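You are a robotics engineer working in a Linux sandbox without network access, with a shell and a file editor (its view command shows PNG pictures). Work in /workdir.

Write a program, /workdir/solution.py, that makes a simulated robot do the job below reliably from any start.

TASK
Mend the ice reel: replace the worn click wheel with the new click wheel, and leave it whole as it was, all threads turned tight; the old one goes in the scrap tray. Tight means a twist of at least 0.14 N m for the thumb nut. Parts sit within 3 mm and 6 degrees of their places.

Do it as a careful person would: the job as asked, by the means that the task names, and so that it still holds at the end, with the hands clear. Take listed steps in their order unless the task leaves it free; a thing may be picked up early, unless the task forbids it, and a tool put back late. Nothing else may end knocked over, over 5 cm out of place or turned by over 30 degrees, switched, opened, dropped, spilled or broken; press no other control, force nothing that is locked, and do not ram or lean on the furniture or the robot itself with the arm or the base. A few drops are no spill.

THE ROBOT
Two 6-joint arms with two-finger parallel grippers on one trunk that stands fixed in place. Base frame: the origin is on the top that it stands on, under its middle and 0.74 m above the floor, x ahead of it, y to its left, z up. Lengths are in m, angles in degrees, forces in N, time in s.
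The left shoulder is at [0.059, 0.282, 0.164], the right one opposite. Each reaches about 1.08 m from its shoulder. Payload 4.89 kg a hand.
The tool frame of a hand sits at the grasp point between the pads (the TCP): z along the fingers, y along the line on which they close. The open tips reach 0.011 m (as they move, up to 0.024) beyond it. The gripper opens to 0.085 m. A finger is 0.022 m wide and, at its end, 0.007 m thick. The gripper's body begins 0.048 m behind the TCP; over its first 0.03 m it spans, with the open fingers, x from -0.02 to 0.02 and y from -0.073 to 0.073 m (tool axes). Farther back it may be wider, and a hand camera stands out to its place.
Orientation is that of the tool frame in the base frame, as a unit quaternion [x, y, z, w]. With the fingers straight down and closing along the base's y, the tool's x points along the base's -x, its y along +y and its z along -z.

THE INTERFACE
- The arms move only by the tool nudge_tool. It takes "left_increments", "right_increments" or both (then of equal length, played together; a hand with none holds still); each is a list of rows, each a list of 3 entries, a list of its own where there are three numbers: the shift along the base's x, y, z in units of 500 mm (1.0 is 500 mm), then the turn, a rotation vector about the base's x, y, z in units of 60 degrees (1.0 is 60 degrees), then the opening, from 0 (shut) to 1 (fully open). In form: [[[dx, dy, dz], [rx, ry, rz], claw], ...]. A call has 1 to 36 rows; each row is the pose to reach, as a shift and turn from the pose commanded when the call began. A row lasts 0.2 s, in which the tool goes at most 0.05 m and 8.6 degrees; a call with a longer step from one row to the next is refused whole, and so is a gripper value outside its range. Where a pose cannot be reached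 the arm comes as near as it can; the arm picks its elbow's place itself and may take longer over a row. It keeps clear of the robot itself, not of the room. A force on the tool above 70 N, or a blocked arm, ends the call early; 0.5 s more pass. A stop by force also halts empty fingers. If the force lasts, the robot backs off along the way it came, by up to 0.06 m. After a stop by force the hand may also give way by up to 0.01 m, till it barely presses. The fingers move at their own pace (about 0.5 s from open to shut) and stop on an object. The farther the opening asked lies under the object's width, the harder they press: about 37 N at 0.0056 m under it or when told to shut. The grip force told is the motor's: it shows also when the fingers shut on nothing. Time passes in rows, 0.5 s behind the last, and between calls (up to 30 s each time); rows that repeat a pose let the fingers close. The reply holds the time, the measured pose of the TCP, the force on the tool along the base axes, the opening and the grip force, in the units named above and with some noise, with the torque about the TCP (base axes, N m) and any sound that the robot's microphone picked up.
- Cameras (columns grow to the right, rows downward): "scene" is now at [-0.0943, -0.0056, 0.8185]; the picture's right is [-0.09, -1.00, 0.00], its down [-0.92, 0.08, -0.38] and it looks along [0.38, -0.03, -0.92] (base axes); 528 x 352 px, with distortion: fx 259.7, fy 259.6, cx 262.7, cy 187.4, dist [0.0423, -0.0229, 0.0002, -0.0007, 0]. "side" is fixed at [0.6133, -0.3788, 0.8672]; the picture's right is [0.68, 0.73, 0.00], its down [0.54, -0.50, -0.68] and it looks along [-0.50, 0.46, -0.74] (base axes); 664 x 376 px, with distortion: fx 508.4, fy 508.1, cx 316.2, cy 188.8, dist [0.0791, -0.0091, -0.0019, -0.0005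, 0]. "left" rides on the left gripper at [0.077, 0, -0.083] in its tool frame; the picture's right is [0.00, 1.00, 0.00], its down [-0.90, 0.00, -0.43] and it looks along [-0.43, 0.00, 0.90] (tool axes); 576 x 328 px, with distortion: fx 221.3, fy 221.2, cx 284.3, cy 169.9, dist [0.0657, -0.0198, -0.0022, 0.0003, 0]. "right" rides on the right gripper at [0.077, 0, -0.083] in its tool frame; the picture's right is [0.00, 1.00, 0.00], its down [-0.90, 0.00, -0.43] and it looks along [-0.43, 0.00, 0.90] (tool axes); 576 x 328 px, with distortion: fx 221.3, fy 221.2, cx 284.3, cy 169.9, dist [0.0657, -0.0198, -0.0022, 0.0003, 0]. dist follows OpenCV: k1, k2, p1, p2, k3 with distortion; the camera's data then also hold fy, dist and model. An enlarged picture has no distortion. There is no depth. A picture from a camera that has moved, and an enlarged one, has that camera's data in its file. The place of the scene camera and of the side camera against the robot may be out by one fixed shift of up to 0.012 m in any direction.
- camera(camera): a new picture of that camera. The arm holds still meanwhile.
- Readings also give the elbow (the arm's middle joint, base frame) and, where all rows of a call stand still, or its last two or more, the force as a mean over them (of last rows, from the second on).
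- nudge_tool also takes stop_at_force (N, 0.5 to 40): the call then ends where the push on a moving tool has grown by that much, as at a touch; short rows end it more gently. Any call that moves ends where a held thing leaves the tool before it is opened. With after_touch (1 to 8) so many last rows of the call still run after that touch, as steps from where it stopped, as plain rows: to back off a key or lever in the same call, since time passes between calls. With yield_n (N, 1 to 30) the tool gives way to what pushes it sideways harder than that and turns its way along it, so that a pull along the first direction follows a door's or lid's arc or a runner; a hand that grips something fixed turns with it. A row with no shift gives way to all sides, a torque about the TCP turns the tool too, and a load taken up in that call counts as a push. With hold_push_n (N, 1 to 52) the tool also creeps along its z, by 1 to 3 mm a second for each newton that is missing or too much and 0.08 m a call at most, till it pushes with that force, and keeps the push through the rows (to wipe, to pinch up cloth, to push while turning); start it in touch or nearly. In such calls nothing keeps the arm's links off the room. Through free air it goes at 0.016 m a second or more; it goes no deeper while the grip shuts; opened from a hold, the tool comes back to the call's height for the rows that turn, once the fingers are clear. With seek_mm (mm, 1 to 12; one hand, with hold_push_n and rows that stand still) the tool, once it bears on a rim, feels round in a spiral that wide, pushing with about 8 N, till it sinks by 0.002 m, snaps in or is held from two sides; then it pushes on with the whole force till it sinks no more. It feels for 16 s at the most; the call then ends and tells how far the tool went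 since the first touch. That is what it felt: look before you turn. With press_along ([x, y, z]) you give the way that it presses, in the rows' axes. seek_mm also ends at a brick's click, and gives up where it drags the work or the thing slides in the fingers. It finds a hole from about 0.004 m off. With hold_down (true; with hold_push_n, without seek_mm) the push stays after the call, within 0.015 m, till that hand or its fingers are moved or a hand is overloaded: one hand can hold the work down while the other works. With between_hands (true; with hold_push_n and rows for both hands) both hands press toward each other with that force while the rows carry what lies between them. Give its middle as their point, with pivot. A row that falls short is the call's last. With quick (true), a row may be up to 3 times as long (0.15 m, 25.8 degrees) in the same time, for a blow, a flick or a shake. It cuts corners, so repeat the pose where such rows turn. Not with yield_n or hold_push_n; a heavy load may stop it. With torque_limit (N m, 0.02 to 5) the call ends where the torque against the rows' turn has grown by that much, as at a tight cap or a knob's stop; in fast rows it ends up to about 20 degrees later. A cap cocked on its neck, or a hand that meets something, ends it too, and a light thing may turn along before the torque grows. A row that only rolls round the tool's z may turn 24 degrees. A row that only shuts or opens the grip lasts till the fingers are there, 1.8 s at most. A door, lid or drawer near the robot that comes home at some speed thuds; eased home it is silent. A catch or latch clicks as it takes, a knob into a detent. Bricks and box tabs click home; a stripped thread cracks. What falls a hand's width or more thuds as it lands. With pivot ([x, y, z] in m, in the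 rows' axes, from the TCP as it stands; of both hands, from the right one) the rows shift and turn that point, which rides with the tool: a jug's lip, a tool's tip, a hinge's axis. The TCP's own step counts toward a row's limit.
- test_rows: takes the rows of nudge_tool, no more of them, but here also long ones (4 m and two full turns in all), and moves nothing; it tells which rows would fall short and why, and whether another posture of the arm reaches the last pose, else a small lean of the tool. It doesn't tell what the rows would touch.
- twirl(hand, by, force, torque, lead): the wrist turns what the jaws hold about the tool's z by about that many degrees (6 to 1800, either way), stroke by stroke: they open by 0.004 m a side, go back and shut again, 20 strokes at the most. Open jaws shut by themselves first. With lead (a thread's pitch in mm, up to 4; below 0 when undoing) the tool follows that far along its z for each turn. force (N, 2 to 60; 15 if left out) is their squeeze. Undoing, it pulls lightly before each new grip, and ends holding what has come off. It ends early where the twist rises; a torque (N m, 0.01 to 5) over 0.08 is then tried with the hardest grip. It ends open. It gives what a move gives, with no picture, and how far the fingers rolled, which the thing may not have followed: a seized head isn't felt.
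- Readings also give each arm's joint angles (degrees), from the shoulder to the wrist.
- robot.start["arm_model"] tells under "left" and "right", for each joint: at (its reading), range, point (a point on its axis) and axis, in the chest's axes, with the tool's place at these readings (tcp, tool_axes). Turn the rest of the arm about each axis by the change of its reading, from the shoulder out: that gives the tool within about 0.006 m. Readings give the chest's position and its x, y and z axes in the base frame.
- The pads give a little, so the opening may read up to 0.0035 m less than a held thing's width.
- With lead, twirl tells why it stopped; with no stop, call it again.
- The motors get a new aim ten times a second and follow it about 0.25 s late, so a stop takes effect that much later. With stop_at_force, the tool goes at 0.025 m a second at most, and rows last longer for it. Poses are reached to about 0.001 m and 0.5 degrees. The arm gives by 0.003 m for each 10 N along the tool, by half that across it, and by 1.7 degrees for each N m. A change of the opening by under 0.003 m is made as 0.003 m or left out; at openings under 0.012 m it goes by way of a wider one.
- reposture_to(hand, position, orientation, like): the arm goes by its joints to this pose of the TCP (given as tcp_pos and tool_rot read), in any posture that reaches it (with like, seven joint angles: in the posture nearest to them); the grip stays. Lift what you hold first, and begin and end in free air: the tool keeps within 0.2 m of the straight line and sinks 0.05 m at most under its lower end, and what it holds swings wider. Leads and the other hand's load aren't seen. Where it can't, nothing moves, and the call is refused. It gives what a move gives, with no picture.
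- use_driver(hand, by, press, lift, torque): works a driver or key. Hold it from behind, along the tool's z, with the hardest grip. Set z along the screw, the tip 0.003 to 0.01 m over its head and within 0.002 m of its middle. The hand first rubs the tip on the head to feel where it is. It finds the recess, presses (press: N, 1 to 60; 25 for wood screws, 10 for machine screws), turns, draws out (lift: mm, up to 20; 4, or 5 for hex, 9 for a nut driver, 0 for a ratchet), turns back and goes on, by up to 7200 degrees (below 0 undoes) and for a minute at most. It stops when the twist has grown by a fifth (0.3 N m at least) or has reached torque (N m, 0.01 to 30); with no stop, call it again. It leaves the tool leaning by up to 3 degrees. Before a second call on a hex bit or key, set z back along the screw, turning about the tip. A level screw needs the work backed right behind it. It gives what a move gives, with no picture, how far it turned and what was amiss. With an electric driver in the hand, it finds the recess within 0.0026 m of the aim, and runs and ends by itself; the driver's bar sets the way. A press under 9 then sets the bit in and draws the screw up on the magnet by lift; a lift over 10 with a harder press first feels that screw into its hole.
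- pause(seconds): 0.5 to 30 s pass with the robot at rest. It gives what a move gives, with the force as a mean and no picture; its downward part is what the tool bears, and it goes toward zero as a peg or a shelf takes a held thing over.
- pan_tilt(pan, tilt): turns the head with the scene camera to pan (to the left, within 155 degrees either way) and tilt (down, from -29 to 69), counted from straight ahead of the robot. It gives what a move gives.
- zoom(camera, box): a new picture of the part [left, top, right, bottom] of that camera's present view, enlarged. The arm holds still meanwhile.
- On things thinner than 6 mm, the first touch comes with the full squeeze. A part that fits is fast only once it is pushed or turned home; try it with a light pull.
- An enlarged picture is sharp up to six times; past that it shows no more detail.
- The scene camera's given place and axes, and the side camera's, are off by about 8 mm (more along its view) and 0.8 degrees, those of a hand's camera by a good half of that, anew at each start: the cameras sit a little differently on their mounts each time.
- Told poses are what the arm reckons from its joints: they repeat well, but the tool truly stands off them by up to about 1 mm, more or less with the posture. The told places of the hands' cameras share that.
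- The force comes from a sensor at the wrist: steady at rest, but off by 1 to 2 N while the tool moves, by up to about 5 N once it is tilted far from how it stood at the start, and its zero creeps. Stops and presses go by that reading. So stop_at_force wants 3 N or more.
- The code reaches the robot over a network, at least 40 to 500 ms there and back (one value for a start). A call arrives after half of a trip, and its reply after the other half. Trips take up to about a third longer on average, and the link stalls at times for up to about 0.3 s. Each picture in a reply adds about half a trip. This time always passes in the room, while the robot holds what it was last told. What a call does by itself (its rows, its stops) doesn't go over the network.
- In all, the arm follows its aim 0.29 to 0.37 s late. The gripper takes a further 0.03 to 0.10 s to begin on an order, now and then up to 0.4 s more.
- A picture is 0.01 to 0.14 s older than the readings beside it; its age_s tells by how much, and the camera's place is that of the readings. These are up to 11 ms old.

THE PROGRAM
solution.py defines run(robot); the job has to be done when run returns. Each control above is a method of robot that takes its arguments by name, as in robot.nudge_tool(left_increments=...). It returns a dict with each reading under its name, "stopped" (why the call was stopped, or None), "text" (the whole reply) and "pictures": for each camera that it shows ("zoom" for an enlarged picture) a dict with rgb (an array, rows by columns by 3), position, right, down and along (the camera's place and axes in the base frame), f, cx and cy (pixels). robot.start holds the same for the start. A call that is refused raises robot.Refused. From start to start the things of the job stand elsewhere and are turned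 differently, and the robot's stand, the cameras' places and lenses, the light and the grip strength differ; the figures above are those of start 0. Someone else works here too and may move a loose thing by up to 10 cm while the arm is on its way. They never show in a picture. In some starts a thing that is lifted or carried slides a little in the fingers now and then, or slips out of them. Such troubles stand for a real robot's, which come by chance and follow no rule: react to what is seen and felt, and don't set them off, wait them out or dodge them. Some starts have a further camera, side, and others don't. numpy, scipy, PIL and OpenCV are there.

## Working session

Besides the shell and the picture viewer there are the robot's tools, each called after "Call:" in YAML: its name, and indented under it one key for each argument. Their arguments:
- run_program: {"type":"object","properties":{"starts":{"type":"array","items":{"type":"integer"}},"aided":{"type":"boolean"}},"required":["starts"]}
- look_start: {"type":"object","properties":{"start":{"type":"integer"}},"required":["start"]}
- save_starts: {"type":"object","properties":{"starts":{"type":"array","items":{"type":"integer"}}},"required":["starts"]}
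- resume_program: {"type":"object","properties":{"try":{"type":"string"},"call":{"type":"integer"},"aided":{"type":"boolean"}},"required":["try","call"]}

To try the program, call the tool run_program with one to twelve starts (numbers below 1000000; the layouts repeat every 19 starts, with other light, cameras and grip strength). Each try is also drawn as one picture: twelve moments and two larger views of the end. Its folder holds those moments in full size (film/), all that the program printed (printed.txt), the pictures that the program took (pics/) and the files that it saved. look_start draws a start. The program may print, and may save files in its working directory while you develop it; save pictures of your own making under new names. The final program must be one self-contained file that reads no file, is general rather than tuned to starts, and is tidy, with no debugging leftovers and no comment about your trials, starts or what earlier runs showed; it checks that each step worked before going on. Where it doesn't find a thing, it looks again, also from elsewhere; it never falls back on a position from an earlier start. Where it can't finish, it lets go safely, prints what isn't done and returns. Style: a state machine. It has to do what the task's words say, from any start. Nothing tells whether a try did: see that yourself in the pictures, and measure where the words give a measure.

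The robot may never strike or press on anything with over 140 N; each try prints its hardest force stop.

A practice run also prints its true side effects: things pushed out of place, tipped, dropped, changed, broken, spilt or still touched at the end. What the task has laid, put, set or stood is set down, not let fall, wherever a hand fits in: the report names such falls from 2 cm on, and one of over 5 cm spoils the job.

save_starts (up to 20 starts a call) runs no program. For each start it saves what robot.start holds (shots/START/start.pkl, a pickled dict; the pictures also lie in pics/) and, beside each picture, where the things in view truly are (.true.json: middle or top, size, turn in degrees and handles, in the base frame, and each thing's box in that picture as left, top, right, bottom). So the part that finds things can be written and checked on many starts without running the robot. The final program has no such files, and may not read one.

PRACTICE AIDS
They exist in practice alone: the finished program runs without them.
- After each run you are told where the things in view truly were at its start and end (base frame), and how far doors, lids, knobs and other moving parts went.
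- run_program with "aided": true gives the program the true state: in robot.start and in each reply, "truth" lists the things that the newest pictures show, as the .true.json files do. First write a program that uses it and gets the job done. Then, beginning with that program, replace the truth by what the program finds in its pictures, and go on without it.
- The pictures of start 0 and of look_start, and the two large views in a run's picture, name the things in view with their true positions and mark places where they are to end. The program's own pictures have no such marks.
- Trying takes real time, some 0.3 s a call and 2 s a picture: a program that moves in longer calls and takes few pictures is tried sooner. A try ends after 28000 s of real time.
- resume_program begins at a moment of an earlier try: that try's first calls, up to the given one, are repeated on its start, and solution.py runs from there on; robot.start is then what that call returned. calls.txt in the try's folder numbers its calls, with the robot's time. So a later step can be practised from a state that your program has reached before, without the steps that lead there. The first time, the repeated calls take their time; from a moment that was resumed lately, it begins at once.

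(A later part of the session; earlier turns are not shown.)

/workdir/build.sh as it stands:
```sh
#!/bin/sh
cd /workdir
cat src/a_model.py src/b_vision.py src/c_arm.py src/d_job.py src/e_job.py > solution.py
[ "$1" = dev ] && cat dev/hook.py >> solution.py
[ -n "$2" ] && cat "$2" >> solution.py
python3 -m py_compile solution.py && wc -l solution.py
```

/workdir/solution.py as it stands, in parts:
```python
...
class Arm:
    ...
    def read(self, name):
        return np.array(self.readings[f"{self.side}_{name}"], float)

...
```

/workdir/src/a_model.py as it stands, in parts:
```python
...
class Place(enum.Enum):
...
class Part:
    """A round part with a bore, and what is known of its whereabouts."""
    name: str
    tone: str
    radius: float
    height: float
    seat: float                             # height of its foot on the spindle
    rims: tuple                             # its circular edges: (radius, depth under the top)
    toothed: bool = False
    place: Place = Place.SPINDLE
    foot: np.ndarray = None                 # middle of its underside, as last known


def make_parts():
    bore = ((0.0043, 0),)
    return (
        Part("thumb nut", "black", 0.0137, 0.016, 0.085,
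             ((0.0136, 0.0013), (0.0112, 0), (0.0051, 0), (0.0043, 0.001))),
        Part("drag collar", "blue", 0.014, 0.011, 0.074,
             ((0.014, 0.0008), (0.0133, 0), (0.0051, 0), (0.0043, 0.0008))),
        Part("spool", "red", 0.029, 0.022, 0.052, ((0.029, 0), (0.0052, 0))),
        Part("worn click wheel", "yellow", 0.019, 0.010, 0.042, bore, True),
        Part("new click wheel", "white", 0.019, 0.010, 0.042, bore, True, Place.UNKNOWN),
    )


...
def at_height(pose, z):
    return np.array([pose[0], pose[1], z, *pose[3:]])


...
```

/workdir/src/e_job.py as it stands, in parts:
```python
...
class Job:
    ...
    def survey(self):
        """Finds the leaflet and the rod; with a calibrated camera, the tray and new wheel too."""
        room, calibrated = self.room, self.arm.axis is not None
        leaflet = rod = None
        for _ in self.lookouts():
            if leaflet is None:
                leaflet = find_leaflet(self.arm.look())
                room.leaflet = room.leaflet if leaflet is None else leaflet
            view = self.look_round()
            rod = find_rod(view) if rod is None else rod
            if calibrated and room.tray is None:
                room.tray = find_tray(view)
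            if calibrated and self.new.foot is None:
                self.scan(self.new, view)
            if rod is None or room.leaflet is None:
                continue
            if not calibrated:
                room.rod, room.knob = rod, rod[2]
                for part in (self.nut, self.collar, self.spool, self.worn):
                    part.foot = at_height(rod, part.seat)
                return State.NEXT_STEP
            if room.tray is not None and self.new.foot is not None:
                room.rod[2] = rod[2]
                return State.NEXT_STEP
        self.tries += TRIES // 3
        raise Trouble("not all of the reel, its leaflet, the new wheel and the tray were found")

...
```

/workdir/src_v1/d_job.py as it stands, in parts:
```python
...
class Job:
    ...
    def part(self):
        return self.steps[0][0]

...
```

Call:
run_program:
  starts: [1,3,4,6,8,10]
  aided: true

```text
start 1: the program crashed; ended at 20 s after 6 calls; force stops 0; side effects: none; picture: runs/012_start1/film.png
truly, at the start (base frame, m): new click wheel middle [0.354, -0.392, 0.005], turned -69.0 degrees; reel spool middle [0.23, -0.08, 0.069], turned -90.0 degrees; drag collar middle [0.23, -0.08, 0.079], turned -90.0 degrees; thumb nut middle [0.23, -0.08, 0.093], turned -90.0 degrees; scrap tray top [0.241, -0.23, 0.004], turned 37.0 degrees; reel leaflet middle [0.551, -0.191, 0.133], turned -89.0 degrees; lake window left casement middle [0.819, -0.131, 0.648], turned to 0.0 degrees (shut 0.0, open 60.0)
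truly, at the end (base frame, m): new click wheel middle [0.354, -0.392, 0.005], turned -69.0 degrees; reel spool middle [0.23, -0.08, 0.069], turned -90.0 degrees; drag collar middle [0.23, -0.08, 0.079], turned -90.0 degrees; thumb nut middle [0.23, -0.08, 0.093], turned -90.0 degrees; scrap tray top [0.241, -0.23, 0.004], turned 37.0 degrees; reel leaflet middle [0.551, -0.191, 0.133], turned -89.0 degrees; scrap tray middle [0.241, -0.23, 0.012], turned 37.0 degrees
truly, parts that move: lake window left casement turns from 0 (shut) to 60 (open) degrees: 0 at the start, 0 to 0 on the way, 0 at the end
== 19.7 survey thumb nut [right] real 15
end real 15 pictures 0
Traceback (most recent call last):
  File "solution.py", line 1636, in run
    Job(_Spy(robot)).run()
    ~~~~~~~~~~~~~~~~~~~~^^
  File "solution.py", line 1010, in run
    state = getattr(self, state.name.lower())()
  File "solution.py", line 1617, in g
    return f(self)
  File "solution.py", line 1270, in survey
    for _ in self.lookouts():
             ~~~~~~~~~~~~~^^
  File "solution.py", line 1088, in lookouts
    waypoints = self.planner.route(self.arm, self.arm.posed(np.array(point), yaw))
  File "solution.py", line 945, in route
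    if (all(self.clearance(arm, p, arm.width) > 0 for p in path[1:])
        ~~~^^^^^^^^^^^^^^^^^^^^^^^^^^^^^^^^^^^^^^^^^^^^^^^^^^^^^^^^^
  File "solution.py", line 945, in <genexpr>
    if (all(self.clearance(arm, p, arm.width) > 0 for p in path[1:])
            ~~~~~~~~~~~~~~^^^^^^^^^^^^^^^^^^^
  File "solution.py", line 885, in clearance
    return min((self.room.distance(moving[:, :3], part) - margin).min(),
                ~~~~~~~~~~~~~~~~~~^^^^^^^^^^^^^^^^^^^^^
  File "solution.py", line 820, in distance
    top = part.foot[2] + part.height
          ~~~~~~~~~^^^
TypeError: 'NoneType' object is not subscriptable

start 3: the program crashed; ended at 17 s after 5 calls; force stops 0; side effects: none; picture: runs/012_start3/film.png
truly, at the start (base frame, m): new click wheel middle [0.261, -0.237, 0.005], turned 33.0 degrees; reel spool middle [0.33, -0.03, 0.069], turned -90.0 degrees; drag collar middle [0.33, -0.03, 0.079], turned -90.0 degrees; thumb nut middle [0.33, -0.03, 0.093], turned -90.0 degrees; scrap tray top [0.32, -0.37, 0.004], turned -90.0 degrees; reel leaflet middle [0.595, -0.143, 0.133], turned -84.0 degrees; scrap tray middle [0.32, -0.37, 0.012], turned -90.0 degrees
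truly, at the end (base frame, m): new click wheel middle [0.261, -0.237, 0.005], turned 33.0 degrees; reel spool middle [0.33, -0.03, 0.069], turned -90.0 degrees; drag collar middle [0.33, -0.03, 0.079], turned -90.0 degrees; thumb nut middle [0.33, -0.03, 0.093], turned -90.0 degrees; scrap tray top [0.32, -0.37, 0.004], turned -90.0 degrees; reel leaflet middle [0.595, -0.143, 0.133], turned -84.0 degrees
== 17.1 survey thumb nut [right] real 12
end real 12 pictures 0
Traceback (most recent call last):
  File "solution.py", line 1636, in run
    Job(_Spy(robot)).run()
    ~~~~~~~~~~~~~~~~~~~~^^
  File "solution.py", line 1010, in run
    state = getattr(self, state.name.lower())()
  File "solution.py", line 1617, in g
    return f(self)
  File "solution.py", line 1270, in survey
    for _ in self.lookouts():
             ~~~~~~~~~~~~~^^
  File "solution.py", line 1088, in lookouts
    waypoints = self.planner.route(self.arm, self.arm.posed(np.array(point), yaw))
  File "solution.py", line 945, in route
    if (all(self.clearance(arm, p, arm.width) > 0 for p in path[1:])
        ~~~^^^^^^^^^^^^^^^^^^^^^^^^^^^^^^^^^^^^^^^^^^^^^^^^^^^^^^^^^
  File "solution.py", line 945, in <genexpr>
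    if (all(self.clearance(arm, p, arm.width) > 0 for p in path[1:])
            ~~~~~~~~~~~~~~^^^^^^^^^^^^^^^^^^^
  File "solution.py", line 885, in clearance
    return min((self.room.distance(moving[:, :3], part) - margin).min(),
                ~~~~~~~~~~~~~~~~~~^^^^^^^^^^^^^^^^^^^^^
  File "solution.py", line 820, in distance
    top = part.foot[2] + part.height
          ~~~~~~~~~^^^
TypeError: 'NoneType' object is not subscriptable

start 4: the program crashed; ended at 15 s after 5 calls; force stops 0; side effects: none; picture: runs/012_start4/film.png
truly, at the start (base frame, m): new click wheel middle [0.302, -0.257, 0.005], turned 125.0 degrees; reel spool middle [0.23, 0.02, 0.069], turned -90.0 degrees; drag collar middle [0.23, 0.02, 0.079], turned -90.0 degrees; thumb nut middle [0.23, 0.02, 0.093], turned -90.0 degrees; scrap tray top [0.345, -0.039, 0.004], turned 100.0 degrees; reel leaflet middle [0.545, 0.045, 0.133], turned -88.0 degrees; scrap tray middle [0.345, -0.039, 0.012], turned 100.0 degrees; lake window left casement middle [0.819, -0.031, 0.648], turned to 0.0 degrees (shut 0.0, open 60.0)
truly, at the end (base frame, m): new click wheel middle [0.302, -0.257, 0.005], turned 125.0 degrees; reel spool middle [0.23, 0.02, 0.069], turned -90.0 degrees; drag collar middle [0.23, 0.02, 0.079], turned -90.0 degrees; thumb nut middle [0.23, 0.02, 0.093], turned -90.0 degrees; scrap tray top [0.345, -0.039, 0.004], turned 100.0 degrees; reel leaflet middle [0.545, 0.045, 0.133], turned -88.0 degrees; scrap tray middle [0.345, -0.039, 0.012], turned 100.0 degrees
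truly, parts that move: lake window left casement turns from 0 (shut) to 60 (open) degrees: 0 at the start, 0 to 0 on the way, 0 at the end
== 14.9 survey thumb nut [right] real 11
end real 11 pictures 0
Traceback (most recent call last):
  File "solution.py", line 1636, in run
    Job(_Spy(robot)).run()
    ~~~~~~~~~~~~~~~~~~~~^^
  File "solution.py", line 1010, in run
    state = getattr(self, state.name.lower())()
  File "solution.py", line 1617, in g
    return f(self)
  File "solution.py", line 1270, in survey
    for _ in self.lookouts():
             ~~~~~~~~~~~~~^^
  File "solution.py", line 1088, in lookouts
    waypoints = self.planner.route(self.arm, self.arm.posed(np.array(point), yaw))
  File "solution.py", line 945, in route
    if (all(self.clearance(arm, p, arm.width) > 0 for p in path[1:])
        ~~~^^^^^^^^^^^^^^^^^^^^^^^^^^^^^^^^^^^^^^^^^^^^^^^^^^^^^^^^^
  File "solution.py", line 945, in <genexpr>
    if (all(self.clearance(arm, p, arm.width) > 0 for p in path[1:])
            ~~~~~~~~~~~~~~^^^^^^^^^^^^^^^^^^^
  File "solution.py", line 885, in clearance
    return min((self.room.distance(moving[:, :3], part) - margin).min(),
                ~~~~~~~~~~~~~~~~~~^^^^^^^^^^^^^^^^^^^^^
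  File "solution.py", line 820, in distance
    top = part.foot[2] + part.height
          ~~~~~~~~~^^^
TypeError: 'NoneType' object is not subscriptable

start 6: the program crashed; ended at 16 s after 5 calls; force stops 0; side effects: none; picture: runs/012_start6/film.png
truly, at the start (base frame, m): new click wheel middle [0.401, -0.008, 0.005], turned -94.0 degrees; reel spool middle [0.33, 0.02, 0.069], turned -90.0 degrees; drag collar middle [0.33, 0.02, 0.079], turned -90.0 degrees; thumb nut middle [0.33, 0.02, 0.093], turned -90.0 degrees; scrap tray top [0.388, -0.134, 0.004], turned -173.0 degrees; reel leaflet middle [0.608, 0.013, 0.133], turned -87.0 degrees
truly, at the end (base frame, m): new click wheel middle [0.401, -0.008, 0.005], turned -94.0 degrees; reel spool middle [0.33, 0.02, 0.069], turned -90.0 degrees; drag collar middle [0.33, 0.02, 0.079], turned -90.0 degrees; thumb nut middle [0.33, 0.02, 0.093], turned -90.0 degrees; scrap tray top [0.388, -0.134, 0.004], turned -173.0 degrees; reel leaflet middle [0.608, 0.013, 0.133], turned -87.0 degrees; scrap tray middle [0.388, -0.134, 0.012], turned -173.0 degrees
truly, parts that move: lake window right casement turns from 0 (shut) to 60 (open) degrees: 0 at the start, 0 to 0 on the way, 0 at the end; tackle window right casement turns from 0 (shut) to 60 (open) degrees: 0 at the start, 0 to 0 on the way, 0 at the end
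== 16.2 survey thumb nut [right] real 12
end real 12 pictures 0
Traceback (most recent call last):
  File "solution.py", line 1636, in run
    Job(_Spy(robot)).run()
    ~~~~~~~~~~~~~~~~~~~~^^
  File "solution.py", line 1010, in run
    state = getattr(self, state.name.lower())()
  File "solution.py", line 1617, in g
    return f(self)
  File "solution.py", line 1270, in survey
    for _ in self.lookouts():
             ~~~~~~~~~~~~~^^
  File "solution.py", line 1088, in lookouts
    waypoints = self.planner.route(self.arm, self.arm.posed(np.array(point), yaw))
  File "solution.py", line 945, in route
    if (all(self.clearance(arm, p, arm.width) > 0 for p in path[1:])
        ~~~^^^^^^^^^^^^^^^^^^^^^^^^^^^^^^^^^^^^^^^^^^^^^^^^^^^^^^^^^
  File "solution.py", line 945, in <genexpr>
    if (all(self.clearance(arm, p, arm.width) > 0 for p in path[1:])
            ~~~~~~~~~~~~~~^^^^^^^^^^^^^^^^^^^
  File "solution.py", line 885, in clearance
    return min((self.room.distance(moving[:, :3], part) - margin).min(),
                ~~~~~~~~~~~~~~~~~~^^^^^^^^^^^^^^^^^^^^^
  File "solution.py", line 820, in distance
    top = part.foot[2] + part.height
          ~~~~~~~~~^^^
TypeError: 'NoneType' object is not subscriptable

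start 8: the program crashed; ended at 16 s after 5 calls; force stops 0; side effects: none; picture: runs/012_start8/film.png
truly, at the start (base frame, m): new click wheel middle [0.372, -0.174, 0.005], turned -23.0 degrees; reel spool middle [0.28, 0.02, 0.069], turned -90.0 degrees; drag collar middle [0.28, 0.02, 0.079], turned -90.0 degrees; thumb nut middle [0.28, 0.02, 0.093], turned -90.0 degrees; scrap tray top [0.27, -0.32, 0.004], turned -90.0 degrees; reel leaflet middle [0.541, 0.049, 0.133], turned -98.0 degrees
truly, at the end (base frame, m): new click wheel middle [0.372, -0.174, 0.005], turned -23.0 degrees; reel spool middle [0.28, 0.02, 0.069], turned -90.0 degrees; drag collar middle [0.28, 0.02, 0.079], turned -90.0 degrees; thumb nut middle [0.28, 0.02, 0.093], turned -90.0 degrees; scrap tray top [0.27, -0.32, 0.004], turned -90.0 degrees; reel leaflet middle [0.541, 0.049, 0.133], turned -98.0 degrees
== 15.9 survey thumb nut [right] real 11
end real 11 pictures 0
Traceback (most recent call last):
  File "solution.py", line 1636, in run
    Job(_Spy(robot)).run()
    ~~~~~~~~~~~~~~~~~~~~^^
  File "solution.py", line 1010, in run
    state = getattr(self, state.name.lower())()
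  File "solution.py", line 1617, in g
    return f(self)
  File "solution.py", line 1270, in survey
    for _ in self.lookouts():
             ~~~~~~~~~~~~~^^
  File "solution.py", line 1088, in lookouts
    waypoints = self.planner.route(self.arm, self.arm.posed(np.array(point), yaw))
  File "solution.py", line 945, in route
    if (all(self.clearance(arm, p, arm.width) > 0 for p in path[1:])
        ~~~^^^^^^^^^^^^^^^^^^^^^^^^^^^^^^^^^^^^^^^^^^^^^^^^^^^^^^^^^
  File "solution.py", line 945, in <genexpr>
    if (all(self.clearance(arm, p, arm.width) > 0 for p in path[1:])
            ~~~~~~~~~~~~~~^^^^^^^^^^^^^^^^^^^
  File "solution.py", line 885, in clearance
    return min((self.room.distance(moving[:, :3], part) - margin).min(),
                ~~~~~~~~~~~~~~~~~~^^^^^^^^^^^^^^^^^^^^^
  File "solution.py", line 820, in distance
    top = part.foot[2] + part.height
          ~~~~~~~~~^^^
TypeError: 'NoneType' object is not subscriptable

start 10: the program crashed; ended at 18 s after 5 calls; force stops 0; side effects: none; picture: runs/012_start10/film.png
truly, at the start (base frame, m): new click wheel middle [0.468, -0.088, 0.005], turned -36.0 degrees; reel spool middle [0.33, -0.08, 0.069], turned -90.0 degrees; drag collar middle [0.33, -0.08, 0.079], turned -90.0 degrees; thumb nut middle [0.33, -0.08, 0.093], turned -90.0 degrees; scrap tray top [0.397, -0.256, 0.004], turned -35.0 degrees; reel leaflet middle [0.626, -0.152, 0.133], turned -88.0 degrees; scrap tray middle [0.397, -0.256, 0.012], turned -35.0 degrees
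truly, at the end (base frame, m): new click wheel middle [0.468, -0.088, 0.005], turned -36.0 degrees; reel spool middle [0.33, -0.08, 0.069], turned -90.0 degrees; drag collar middle [0.33, -0.08, 0.079], turned -90.0 degrees; thumb nut middle [0.33, -0.08, 0.093], turned -90.0 degrees; scrap tray top [0.397, -0.256, 0.004], turned -35.0 degrees; reel leaflet middle [0.626, -0.152, 0.133], turned -88.0 degrees; scrap tray middle [0.397, -0.256, 0.012], turned -35.0 degrees
== 17.8 survey thumb nut [right] real 12
end real 12 pictures 0
Traceback (most recent call last):
  File "solution.py", line 1636, in run
    Job(_Spy(robot)).run()
    ~~~~~~~~~~~~~~~~~~~~^^
  File "solution.py", line 1010, in run
    state = getattr(self, state.name.lower())()
  File "solution.py", line 1617, in g
    return f(self)
  File "solution.py", line 1270, in survey
    for _ in self.lookouts():
             ~~~~~~~~~~~~~^^
  File "solution.py", line 1088, in lookouts
    waypoints = self.planner.route(self.arm, self.arm.posed(np.array(point), yaw))
  File "solution.py", line 945, in route
    if (all(self.clearance(arm, p, arm.width) > 0 for p in path[1:])
        ~~~^^^^^^^^^^^^^^^^^^^^^^^^^^^^^^^^^^^^^^^^^^^^^^^^^^^^^^^^^
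  File "solution.py", line 945, in <genexpr>
    if (all(self.clearance(arm, p, arm.width) > 0 for p in path[1:])
            ~~~~~~~~~~~~~~^^^^^^^^^^^^^^^^^^^
  File "solution.py", line 885, in clearance
    return min((self.room.distance(moving[:, :3], part) - margin).min(),
                ~~~~~~~~~~~~~~~~~~^^^^^^^^^^^^^^^^^^^^^
  File "solution.py", line 820, in distance
    top = part.foot[2] + part.height
          ~~~~~~~~~^^^
TypeError: 'NoneType' object is not subscriptable
```

```bash
cd /workdir && python3 - <<'EOF'
p='src/a_model.py'; s=open(p).read()
s=s.replace("    place: Place = Place.SPINDLE\n","    place: Place = Place.UNKNOWN\n").replace("bore, True, Place.UNKNOWN),","bore, True),")
open(p,'w').write(s)
p='src/e_job.py'; s=open(p).read()
s=s.replace("                    part.foot = at_height(rod, part.seat)\n","                    part.foot, part.place = at_height(rod, part.seat), Place.SPINDLE\n")
open(p,'w').write(s)
EOF
./build.sh dev; python3 -m pyflakes solution.py 2>&1 | head
```

```text
1639 solution.py
python3.13: No module named pyflakes
```

Call:
run_program:
  starts: [1]
  aided: true

```text
start 1: the program ran to its end; ended at 1061 s after 394 calls; force stops 0; side effects: none; picture: runs/013_start1/film.png
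truly, at the start (base frame, m): new click wheel middle [0.354, -0.392, 0.005], turned -69.0 degrees; reel spool middle [0.23, -0.08, 0.069], turned -90.0 degrees; drag collar middle [0.23, -0.08, 0.079], turned -90.0 degrees; thumb nut middle [0.23, -0.08, 0.093], turned -90.0 degrees; scrap tray top [0.241, -0.23, 0.004], turned 37.0 degrees; reel leaflet middle [0.551, -0.191, 0.133], turned -89.0 degrees; lake window left casement middle [0.819, -0.131, 0.648], turned to 0.0 degrees (shut 0.0, open 60.0)
truly, at the end (base frame, m): new click wheel middle [0.23, -0.08, 0.047], turned 88.0 degrees; reel spool middle [0.23, -0.08, 0.069], turned -84.0 degrees; drag collar middle [0.23, -0.08, 0.079], turned -75.0 degrees; thumb nut middle [0.23, -0.08, 0.093], turned -13.0 degrees; worn click wheel middle [0.256, -0.21, 0.009], turned 141.0 degrees; scrap tray top [0.241, -0.23, 0.004], turned 37.0 degrees
truly, parts that move: lake window left casement turns from 0 (shut) to 60 (open) degrees: 0 at the start, 0 to 0 on the way, 0 at the end; tackle window right casement turns from 0 (shut) to 60 (open) degrees: 0 at the start, 0 to 0 on the way, 0 at the end
802, 0.1601] F [0.1, -0.4, 0.6] Tz 0.0 w 0.0437 : 
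    fit_part #67 thumb nut mid [ 0.23   -0.0801  0.0993] tilt 0.0 spin 0.0 m 0.45 true ([0.23, -0.08, 0.1], 163.0, 0)
    has_tone #67 thumb nut True
      876.3 nudge_tool {'stop_at_force': 5.0} p [0.2295, -0.0803, 0.1188] F [-0.2, -0.4, 0.1] Tz 0.0 w 0.0437 : 
      877.5 nudge_tool {} p [0.2295, -0.0803, 0.1188] F [0.1, -0.4, 0.1] Tz 0.0 w 0.0437 : 
      930.7 twirl {'hand': 'left', 'by': 720, 'lead': 1.0, 'force': 25, 'torque': 0.18} p [0.2303, -0.0799, 0.1167] F [0.0, -0.1, 0.1] Tz -0.02 w 0.0409 : fingers rolled: 720.0 | strokes: 6
      931.9 nudge_tool {} p [0.2302, -0.08, 0.1167] F [0.1, 0.1, -0.3] Tz -0.02 w 0.0409 : 
      984.8 twirl {'hand': 'left', 'by': 720, 'lead': 1.0, 'force': 25, 'torque': 0.18} p [0.2302, -0.0801, 0.1139] F [0.2, -0.5, -0.2] Tz -0.01 w 0.0409 : fingers rolled: 720.0 | strokes: 6
      986.0 nudge_tool {} p [0.2297, -0.0793, 0.1147] F [0.4, -0.5, -0.9] Tz -0.02 w 0.0409 : 
      1035.0 twirl {'hand': 'left', 'by': 720, 'lead': 1.0, 'force': 25, 'torque': 0.18} p [0.2301, -0.0801, 0.1127] F [-0.2, -0.9, -0.4] Tz -0.02 w 0.0409 : fingers rolled: 530.0 | strokes: 6 | stopped: the twist at the wrist rose to the torque asked for
      1037.0 nudge_tool {} p [0.2297, -0.0796, 0.1136] F [0.4, 0.0, -0.1] Tz -0.02 w 0.0409 : 
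      1039.1 nudge_tool {} p [0.2297, -0.0797, 0.1135] F [0.4, 0.2, -0.5] Tz -0.03 w 0.0409 : 
      1041.3 nudge_tool {} p [0.2297, -0.0798, 0.1137] F [-0.1, -0.7, -0.1] Tz 0.05 w 0.0273 : 
      1043.1 nudge_tool {} p [0.2297, -0.0798, 0.1137] F [-0.4, -0.3, -0.2] Tz 0.22 w 0.0273 : 
      1045.1 nudge_tool {} p [0.2297, -0.0798, 0.1136] F [0.1, -0.2, -0.7] Tz -0.03 w 0.0441 : 
      1046.8 nudge_tool {} p [0.2295, -0.0797, 0.1602] F [-0.3, 0.4, -0.5] Tz -0.02 w 0.0441 : 
    fit_part #68 thumb nut mid [ 0.2297 -0.0801  0.0929] tilt 0.0 spin 0.0 m 0.45 true ([0.23, -0.08, 0.093], -13.0, 0)
    has_tone #68 thumb nut True
== 1046.8 inspect  [left] real 989
    find_tray #69 [ 0.242  -0.2305 36.5   ] true ([0.241, -0.23, 0.004], 37.0, None)
    fit_part #70 worn click wheel mid [ 0.2571 -0.2107  0.009 ] tilt 0.0 spin -2.6 m 0.42 true ([0.256, -0.21, 0.009], 141.0, 0)
    fit_part #70 worn click wheel mid [ 0.2571 -0.2107  0.009 ] tilt 0.0 spin -2.5 m 0.42 true ([0.256, -0.21, 0.009], 141.0, 0)
    has_tone #70 worn click wheel True
    has_tone #70 worn click wheel True
The reel is mended, and its thumb nut is tight with 0.25 N m.
end real 1000 pictures 70
```

```bash
cd /workdir && grep -E "^(==|[a-z_]+:)" runs/013_start1/printed.txt; grep -nE "hold mm|mount|hold_push|seek" runs/013_start1/printed.txt | cut -c1-260
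```

```text
== 19.7 survey thumb nut [right] real 15
== 22.1 calibrate thumb nut [right] real 21
== 48.5 calibrate thumb nut [right] real 43
== 99.9 survey thumb nut [left] real 83
== 103.1 unscrew thumb nut [left] real 95
== 333.0 lift thumb nut [left] real 296
== 334.0 set_aside thumb nut [left] real 298
== 349.9 grasp drag collar [left] real 315
== 361.8 lift drag collar [left] real 325
== 364.0 set_aside drag collar [left] real 328
== 376.5 grasp spool [left] real 341
== 388.5 lift spool [left] real 350
== 391.7 set_aside spool [left] real 354
== 403.9 grasp worn click wheel [left] real 366
== 417.9 lift worn click wheel [left] real 379
== 421.6 scrap worn click wheel [left] real 383
== 440.4 grasp new click wheel [left] real 408
== 457.6 lift new click wheel [left] real 422
== 459.2 fit new click wheel [left] real 424
== 479.8 grasp new click wheel [left] real 444
== 490.9 lift new click wheel [left] real 454
== 494.5 fit new click wheel [left] real 458
== 534.4 grasp new click wheel [left] real 504
== 546.2 lift new click wheel [left] real 514
== 549.8 fit new click wheel [left] real 519
== 580.2 grasp new click wheel [left] real 553
== 591.7 lift new click wheel [left] real 562
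== 595.3 fit new click wheel [left] real 566
== 619.2 grasp new click wheel [left] real 592
== 630.3 lift new click wheel [left] real 600
== 634.0 fit new click wheel [left] real 603
== 657.0 grasp new click wheel [left] real 626
== 668.4 lift new click wheel [left] real 634
== 672.0 fit new click wheel [left] real 638
== 696.3 grasp new click wheel [left] real 660
== 708.0 lift new click wheel [left] real 669
== 711.8 fit new click wheel [left] real 673
== 742.5 grasp spool [left] real 702
== 757.3 lift spool [left] real 715
== 759.0 fit spool [left] real 716
== 782.9 grasp drag collar [left] real 738
== 796.2 lift drag collar [left] real 749
== 797.9 fit drag collar [left] real 751
== 830.6 grasp thumb nut [left] real 788
== 844.4 lift thumb nut [left] real 799
== 846.0 start_thread thumb nut [left] real 800
== 867.2 tighten thumb nut [left] real 822
== 1046.8 inspect  [left] real 989
12:    mount [ 0.0061 -0.0014  0.0005  0.0071 -0.007   0.0214] axis [ 0.2304 -0.0792  0.052 ] misfit 0.11
21:    mount [-0.0002 -0.0005  0.0064  0.007  -0.0011 -0.0015] axis [ 0.23   -0.0797  0.052 ] misfit 0.07
109:    hold mm [-0.3 -0.  24.2] -> [ 0.4  0.  23.3] w 0.0374
125:    hold mm [ 0.3  0.  24.1] -> [ 1.2 -0.1 24.1] w 0.0381
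132:      527.8 nudge_tool {'hold_push_n': 8, 'seek_mm': 4} p [0.2299, -0.0799, 0.0679] F [-0.2, -0.1, 0.7] Tz 0.01 w 0.0381 : the left tool went since the first touch: [0.0, 0.0004, -0.0511] | stopped in row 2 (left hand): it sank and bears again, or is held 
146:    hold mm [ 0.1  0.  24.2] -> [ 1.3 -0.1 24.2] w 0.0371
164:    hold mm [ 0.2  0.  24.2] -> [ 0.5 -0.1 26. ] w 0.0371
180:    hold mm [ 0.4  0.  24.3] -> [ 1.6 -0.1 24.3] w 0.0374
198:    hold mm [ 0.8  0.  24.2] -> [ 0.  -0.1 23.5] w 0.0381
214:    hold mm [ 0.   0.  24.4] -> [ 0.5 -0.1 23.2] w 0.0371
218:      735.9 nudge_tool {'hold_push_n': 10, 'seek_mm': 2} p [0.2296, -0.08, 0.0659] F [-0.1, -0.8, 0.9] Tz 0.01 w 0.0367 : the left tool went since the first touch: [-0.0006, 0.0001, -0.0003] | stopped in row 2 (left hand): it sank and bears again, or is he
235:    hold mm [ 0.3 -0.  20.7] -> [ 0.9 -0.1 20.7] w 0.057
256:    hold mm [ 0.   0.  25.4] -> [ 0.4 -0.  25.4] w 0.028
263:      824.2 nudge_tool {'hold_push_n': 8, 'seek_mm': 4} p [0.2302, -0.0801, 0.0993] F [-0.4, -0.1, 0.6] Tz 0.0 w 0.028 : the left tool went since the first touch: [-0.0003, 0.0007, -0.0194] | stopped in row 2 (left hand): it sank and bears again, or is hel
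278:    hold mm [-0.1  0.  27.5] -> [-0.3 -0.1 27.5] w 0.028
281:      860.0 nudge_tool {'hold_push_n': 5, 'torque_limit': 0.12} p [0.23, -0.0801, 0.1191] F [-1.2, 1.0, 5.5] Tz 0.03 w 0.028 : 
282:      861.6 nudge_tool {'hold_push_n': 5, 'torque_limit': 0.12} p [0.23, -0.0801, 0.1192] F [1.4, 2.7, 5.0] Tz 0.02 w 0.028 : 
```

View /workdir/runs/013_start1/film.png

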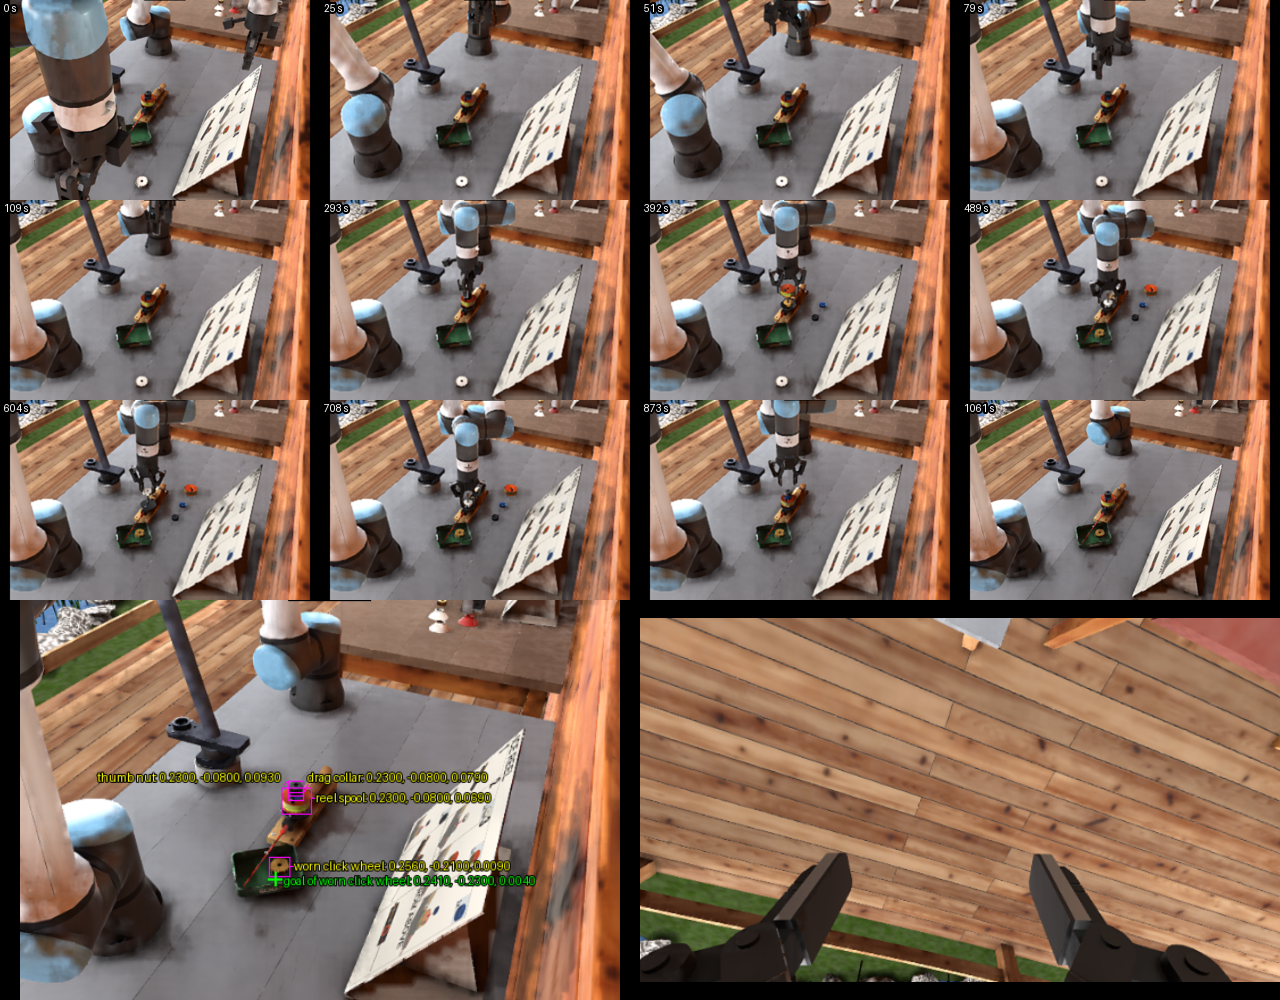

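```bash
cd /workdir && sed -n 106,142p runs/013_start1/printed.txt | cut -c1-230; echo ...; sed -n 212,226p runs/013_start1/printed.txt | cut -c1-230; echo ...; sed -n 252,290p runs/013_start1/printed.txt | cut -c1-230
```

```text
== 459.2 fit new click wheel [left] real 424
    fit_part #30 new click wheel mid [ 0.2295 -0.0791  0.1171] tilt 0.0 spin -1.9 m 0.43 true ([0.229, -0.079, 0.117], -99.0, 0)
    fit_part #30 new click wheel mid [ 0.2294 -0.0785  0.118 ] tilt 0.9 spin -2.0 m 0.52 true ([0.229, -0.079, 0.117], -99.0, 0)
    hold mm [-0.3 -0.  24.2] -> [ 0.4  0.  23.3] w 0.0374
      469.1 nudge_tool {'stop_at_force': 6.0} p [0.2298, -0.0799, 0.1092] F [-0.7, -0.5, 0.0] Tz 0.02 w 0.0374 : 
      472.7 nudge_tool {'stop_at_force': 8.0} p [0.2298, -0.0802, 0.0685] F [-0.5, 0.0, 0.3] Tz 0.03 w 0.0374 : 
      474.6 nudge_tool {'stop_at_force': 6.0} p [0.2298, -0.0801, 0.0663] F [-0.6, -0.2, 1.1] Tz 0.01 w 0.0374 : stopped in row 6 (left hand): touch
    fit_part #31 new click wheel mid [ 0.2295 -0.0792  0.05  ] tilt 0.0 spin 6.9 m 0.42 true ([0.23, -0.08, 0.047], -90.0, 0)
    has_tone #31 new click wheel True
== 479.8 grasp new click wheel [left] real 444
    approach left [  0.23    -0.0797   0.0693 -60.       0.    ] of 20 merit 0.0053
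    fit_part #32 new click wheel mid [ 0.2295 -0.0797  0.049 ] tilt 0.0 spin 6.8 m 0.38 true ([0.23, -0.08, 0.047], -90.0, 0)
    has_tone #32 new click wheel True
      488.9 nudge_tool {'stop_at_force': 5.0} p [0.23, -0.08, 0.0681] F [-0.9, -0.7, 0.3] Tz 0.01 w 0.0542 : 
== 490.9 lift new click wheel [left] real 454
      494.5 nudge_tool {'stop_at_force': 30.0} p [0.2297, -0.0798, 0.122] F [0.5, 0.2, -0.1] Tz -0.01 w 0.0381 : 
== 494.5 fit new click wheel [left] real 458
    fit_part #33 new click wheel mid [ 0.2296 -0.0792  0.1172] tilt 0.0 spin -3.6 m 0.50 true ([0.23, -0.081, 0.115], -120.0, 0)
    fit_part #33 new click wheel mid [ 0.2297 -0.0803  0.116 ] tilt 0.6 spin -3.6 m 0.53 true ([0.23, -0.081, 0.115], -120.0, 0)
    hold mm [ 0.3  0.  24.1] -> [ 1.2 -0.1 24.1] w 0.0381
      507.1 nudge_tool {'stop_at_force': 6.0} p [0.23, -0.0806, 0.1196] F [0.0, 0.1, 0.0] Tz -0.01 w 0.0381 : stopped in row 9 (left hand): touch
    fit_part #34 new click wheel mid [ 0.2299 -0.0806  0.099 ] tilt 0.0 spin 7.1 m 0.51 true ([0.23, -0.081, 0.098], -129.0, 0)
      516.4 nudge_tool {'stop_at_force': 6.0} p [0.2297, -0.0802, 0.1188] F [-0.2, -0.2, -0.4] Tz 0.01 w 0.0381 : stopped in row 10 (left hand): touch
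    fit_part #35 new click wheel mid [ 0.2297 -0.0796  0.099 ] tilt 0.0 spin 7.1 m 0.53 true ([0.23, -0.081, 0.098], -129.0, 0)
      520.6 nudge_tool {'stop_at_force': 6.0} p [0.23, -0.0803, 0.1193] F [0.4, -0.6, 0.3] Tz 0.01 w 0.0381 : stopped in row 9 (left hand): touch
    fit_part #36 new click wheel mid [ 0.2299 -0.0801  0.099 ] tilt 0.0 spin 7.1 m 0.52 true ([0.23, -0.081, 0.098], -129.0, 0)
      527.8 nudge_tool {'hold_push_n': 8, 'seek_mm': 4} p [0.2299, -0.0799, 0.0679] F [-0.2, -0.1, 0.7] Tz 0.01 w 0.0381 : the left tool went since the first touch: [0.0, 0.0004, -0.0511] | stopped in row 2 (left hand): it sank an
      529.4 nudge_tool {'stop_at_force': 6.0} p [0.23, -0.08, 0.0679] F [-0.2, -0.3, 0.3] Tz 0.01 w 0.0381 : stopped in row 5 (left hand): touch
    fit_part #37 new click wheel mid [ 0.2299 -0.0792  0.0498] tilt 0.0 spin 7.0 m 0.42 true ([0.23, -0.08, 0.047], -130.0, 0)
    has_tone #37 new click wheel True
== 534.4 grasp new click wheel [left] real 504
    approach left [  0.23    -0.0797   0.0691 -60.       0.    ] of 20 merit 0.0050
    fit_part #38 new click wheel mid [ 0.2295 -0.0796  0.0491] tilt 0.0 spin 6.9 m 0.41 true ([0.23, -0.08, 0.047], -130.0, 0)
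    has_tone #38 new click wheel True
      544.2 nudge_tool {'stop_at_force': 5.0} p [0.2299, -0.0798, 0.0683] F [-0.9, -0.5, 0.1] Tz 0.01 w 0.0536 : 
== 546.2 lift new click wheel [left] real 514
      549.8 nudge_tool {'stop_at_force': 30.0} p [0.2299, -0.0795, 0.1224] F [-0.2, -0.6, -0.5] Tz -0.02 w 0.0371 : 
...
    fit_part #53 new click wheel mid [ 0.2292 -0.0797  0.117 ] tilt 0.0 spin -3.1 m 0.45 true ([0.229, -0.08, 0.117], 80.0, 0)
    fit_part #53 new click wheel mid [ 0.2291 -0.0787  0.1182] tilt 0.6 spin -3.0 m 0.53 true ([0.229, -0.08, 0.117], 80.0, 0)
    hold mm [ 0.   0.  24.4] -> [ 0.5 -0.1 23.2] w 0.0371
      725.2 nudge_tool {'stop_at_force': 6.0} p [0.2304, -0.0803, 0.1089] F [-0.2, -0.3, 0.2] Tz 0.01 w 0.0371 : 
      726.5 nudge_tool {'stop_at_force': 8.0} p [0.2302, -0.0801, 0.1059] F [-0.3, 0.0, 0.3] Tz -0.01 w 0.0371 : stopped in row 3 (left hand): touch
      728.1 nudge_tool {'stop_at_force': 6.0} p [0.2301, -0.0801, 0.1057] F [0.0, -0.6, -0.2] Tz 0.0 w 0.0371 : stopped in row 5 (left hand): touch
      735.9 nudge_tool {'hold_push_n': 10, 'seek_mm': 2} p [0.2296, -0.08, 0.0659] F [-0.1, -0.8, 0.9] Tz 0.01 w 0.0367 : the left tool went since the first touch: [-0.0006, 0.0001, -0.0003] | stopped in row 2 (left hand): it sank
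      737.5 nudge_tool {'stop_at_force': 6.0} p [0.2296, -0.08, 0.0659] F [0.0, -0.8, 0.6] Tz 0.0 w 0.0367 : stopped in row 5 (left hand): touch
    fit_part #54 new click wheel mid [ 0.2295 -0.0792  0.0483] tilt 0.0 spin 4.4 m 0.41 true ([0.23, -0.08, 0.047], 88.0, 0)
    has_tone #54 new click wheel True
== 742.5 grasp spool [left] real 702
    approach left [  0.3457   0.1198   0.0208 -30.       0.    ] of 151 merit 0.0180
    fit_part #55 spool mid [0.3455 0.1199 0.011 ] tilt 0.0 spin 0.0 m 0.69 true ([0.345, 0.12, 0.017], -60.0, 0)
    fit_part #55 spool mid [0.3455 0.1199 0.011 ] tilt 0.0 spin 0.0 m 0.69 true ([0.345, 0.12, 0.017], -60.0, 0)
    has_tone #55 spool True
...
== 796.2 lift drag collar [left] real 749
== 797.9 fit drag collar [left] real 751
    fit_part #59 drag collar mid [ 0.2296 -0.0795  0.1179] tilt 0.0 spin 0.0 m 0.46 true ([0.23, -0.08, 0.117], -75.0, 0)
    fit_part #59 drag collar mid [ 0.2296 -0.08    0.1173] tilt 0.8 spin 0.0 m 0.46 true ([0.23, -0.08, 0.117], -75.0, 0)
    hold mm [ 0.   0.  25.4] -> [ 0.4 -0.  25.4] w 0.028
      806.3 nudge_tool {'stop_at_force': 6.0} p [0.2299, -0.0801, 0.1183] F [-0.1, 0.5, 0.3] Tz 0.0 w 0.028 : stopped in row 10 (left hand): touch
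    fit_part #60 drag collar mid [ 0.2298 -0.0788  0.0995] tilt 0.0 spin 0.0 m 0.40 true ([0.23, -0.081, 0.098], -75.0, 0)
      815.2 nudge_tool {'stop_at_force': 6.0} p [0.2302, -0.0802, 0.1188] F [0.4, 0.1, -0.2] Tz 0.0 w 0.028 : stopped in row 8 (left hand): touch
    fit_part #61 drag collar mid [ 0.23   -0.0793  0.0995] tilt 0.0 spin 0.0 m 0.48 true ([0.23, -0.081, 0.098], -75.0, 0)
      819.3 nudge_tool {'stop_at_force': 6.0} p [0.2305, -0.0805, 0.119] F [0.1, 0.3, 0.0] Tz 0.02 w 0.028 : stopped in row 9 (left hand): touch
    fit_part #62 drag collar mid [ 0.2303 -0.0798  0.0995] tilt 0.0 spin 0.0 m 0.49 true ([0.23, -0.081, 0.098], -75.0, 0)
      824.2 nudge_tool {'hold_push_n': 8, 'seek_mm': 4} p [0.2302, -0.0801, 0.0993] F [-0.4, -0.1, 0.6] Tz 0.0 w 0.028 : the left tool went since the first touch: [-0.0003, 0.0007, -0.0194] | stopped in row 2 (left hand): it sank 
      825.7 nudge_tool {'stop_at_force': 6.0} p [0.2302, -0.0801, 0.0993] F [-0.2, -0.1, 0.4] Tz 0.0 w 0.028 : stopped in row 4 (left hand): touch
    fit_part #63 drag collar mid [ 0.2302 -0.0792  0.081 ] tilt 0.0 spin 0.0 m 0.55 true ([0.23, -0.08, 0.079], -75.0, 0)
    has_tone #63 drag collar True
== 830.6 grasp thumb nut [left] real 788
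    approach left [  0.3453  -0.0752   0.0271 -45.       0.    ] of 132 merit 0.0180
    fit_part #64 thumb nut mid [ 0.3453 -0.075   0.008 ] tilt 0.0 spin 0.0 m 0.38 true ([0.345, -0.075, 0.008], -96.0, 0)
    fit_part #64 thumb nut mid [ 0.3453 -0.075   0.008 ] tilt 0.0 spin 0.0 m 0.38 true ([0.345, -0.075, 0.008], -96.0, 0)
    has_tone #64 thumb nut True
    has_tone #64 thumb nut True
      842.3 nudge_tool {'stop_at_force': 5.0} p [0.3452, -0.0752, 0.0275] F [0.0, -0.3, 0.5] Tz 0.01 w 0.0437 : 
== 844.4 lift thumb nut [left] real 799
== 846.0 start_thread thumb nut [left] real 800
    fit_part #65 thumb nut mid [ 0.2298 -0.0794  0.1201] tilt 0.0 spin 0.0 m 0.43 true ([0.23, -0.079, 0.12], -17.0, 0)
    fit_part #65 thumb nut mid [ 0.2289 -0.08    0.1212] tilt 1.0 spin -0.0 m 0.45 true ([0.23, -0.079, 0.12], -17.0, 0)
    hold mm [-0.1  0.  27.5] -> [-0.3 -0.1 27.5] w 0.028
      854.9 nudge_tool {'stop_at_force': 6.0} p [0.2299, -0.0801, 0.1196] F [0.1, -0.3, 0.4] Tz 0.01 w 0.028 : stopped in row 9 (left hand): touch
    fit_part #66 thumb nut mid [ 0.2297 -0.0803  0.1003] tilt 0.0 spin 0.0 m 0.44 true ([0.23, -0.08, 0.1], -17.0, 0)
      860.0 nudge_tool {'hold_push_n': 5, 'torque_limit': 0.12} p [0.23, -0.0801, 0.1191] F [-1.2, 1.0, 5.5] Tz 0.03 w 0.028 : 
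      861.6 nudge_tool {'hold_push_n': 5, 'torque_limit': 0.12} p [0.23, -0.0801, 0.1192] F [1.4, 2.7, 5.0] Tz 0.02 w 0.028 : 
      863.6 nudge_tool {'stop_at_force': 5.0} p [0.23, -0.08, 0.1192] F [-0.2, 0.8, -0.4] Tz -0.04 w 0.028 : stopped in row 7 (left hand): touch
== 867.2 tighten thumb nut [left] real 822
      869.3 nudge_tool {} p [0.2292, -0.0804, 0.1791] F [-0.4, -0.1, -0.6] Tz -0.02 w 0.0437 : 
      873.4 nudge_tool {} p [0.2297, -0.0802, 0.1601] F [0.1, -0.4, 0.6] Tz 0.0 w 0.0437 : 
    fit_part #67 thumb nut mid [ 0.23   -0.0801  0.0993] tilt 0.0 spin 0.0 m 0.45 true ([0.23, -0.08, 0.1], 163.0, 0)
    has_tone #67 thumb nut True
      876.3 nudge_tool {'stop_at_force': 5.0} p [0.2295, -0.0803, 0.1188] F [-0.2, -0.4, 0.1] Tz 0.0 w 0.0437 : 
      877.5 nudge_tool {} p [0.2295, -0.0803, 0.1188] F [0.1, -0.4, 0.1] Tz 0.0 w 0.0437 : 
```

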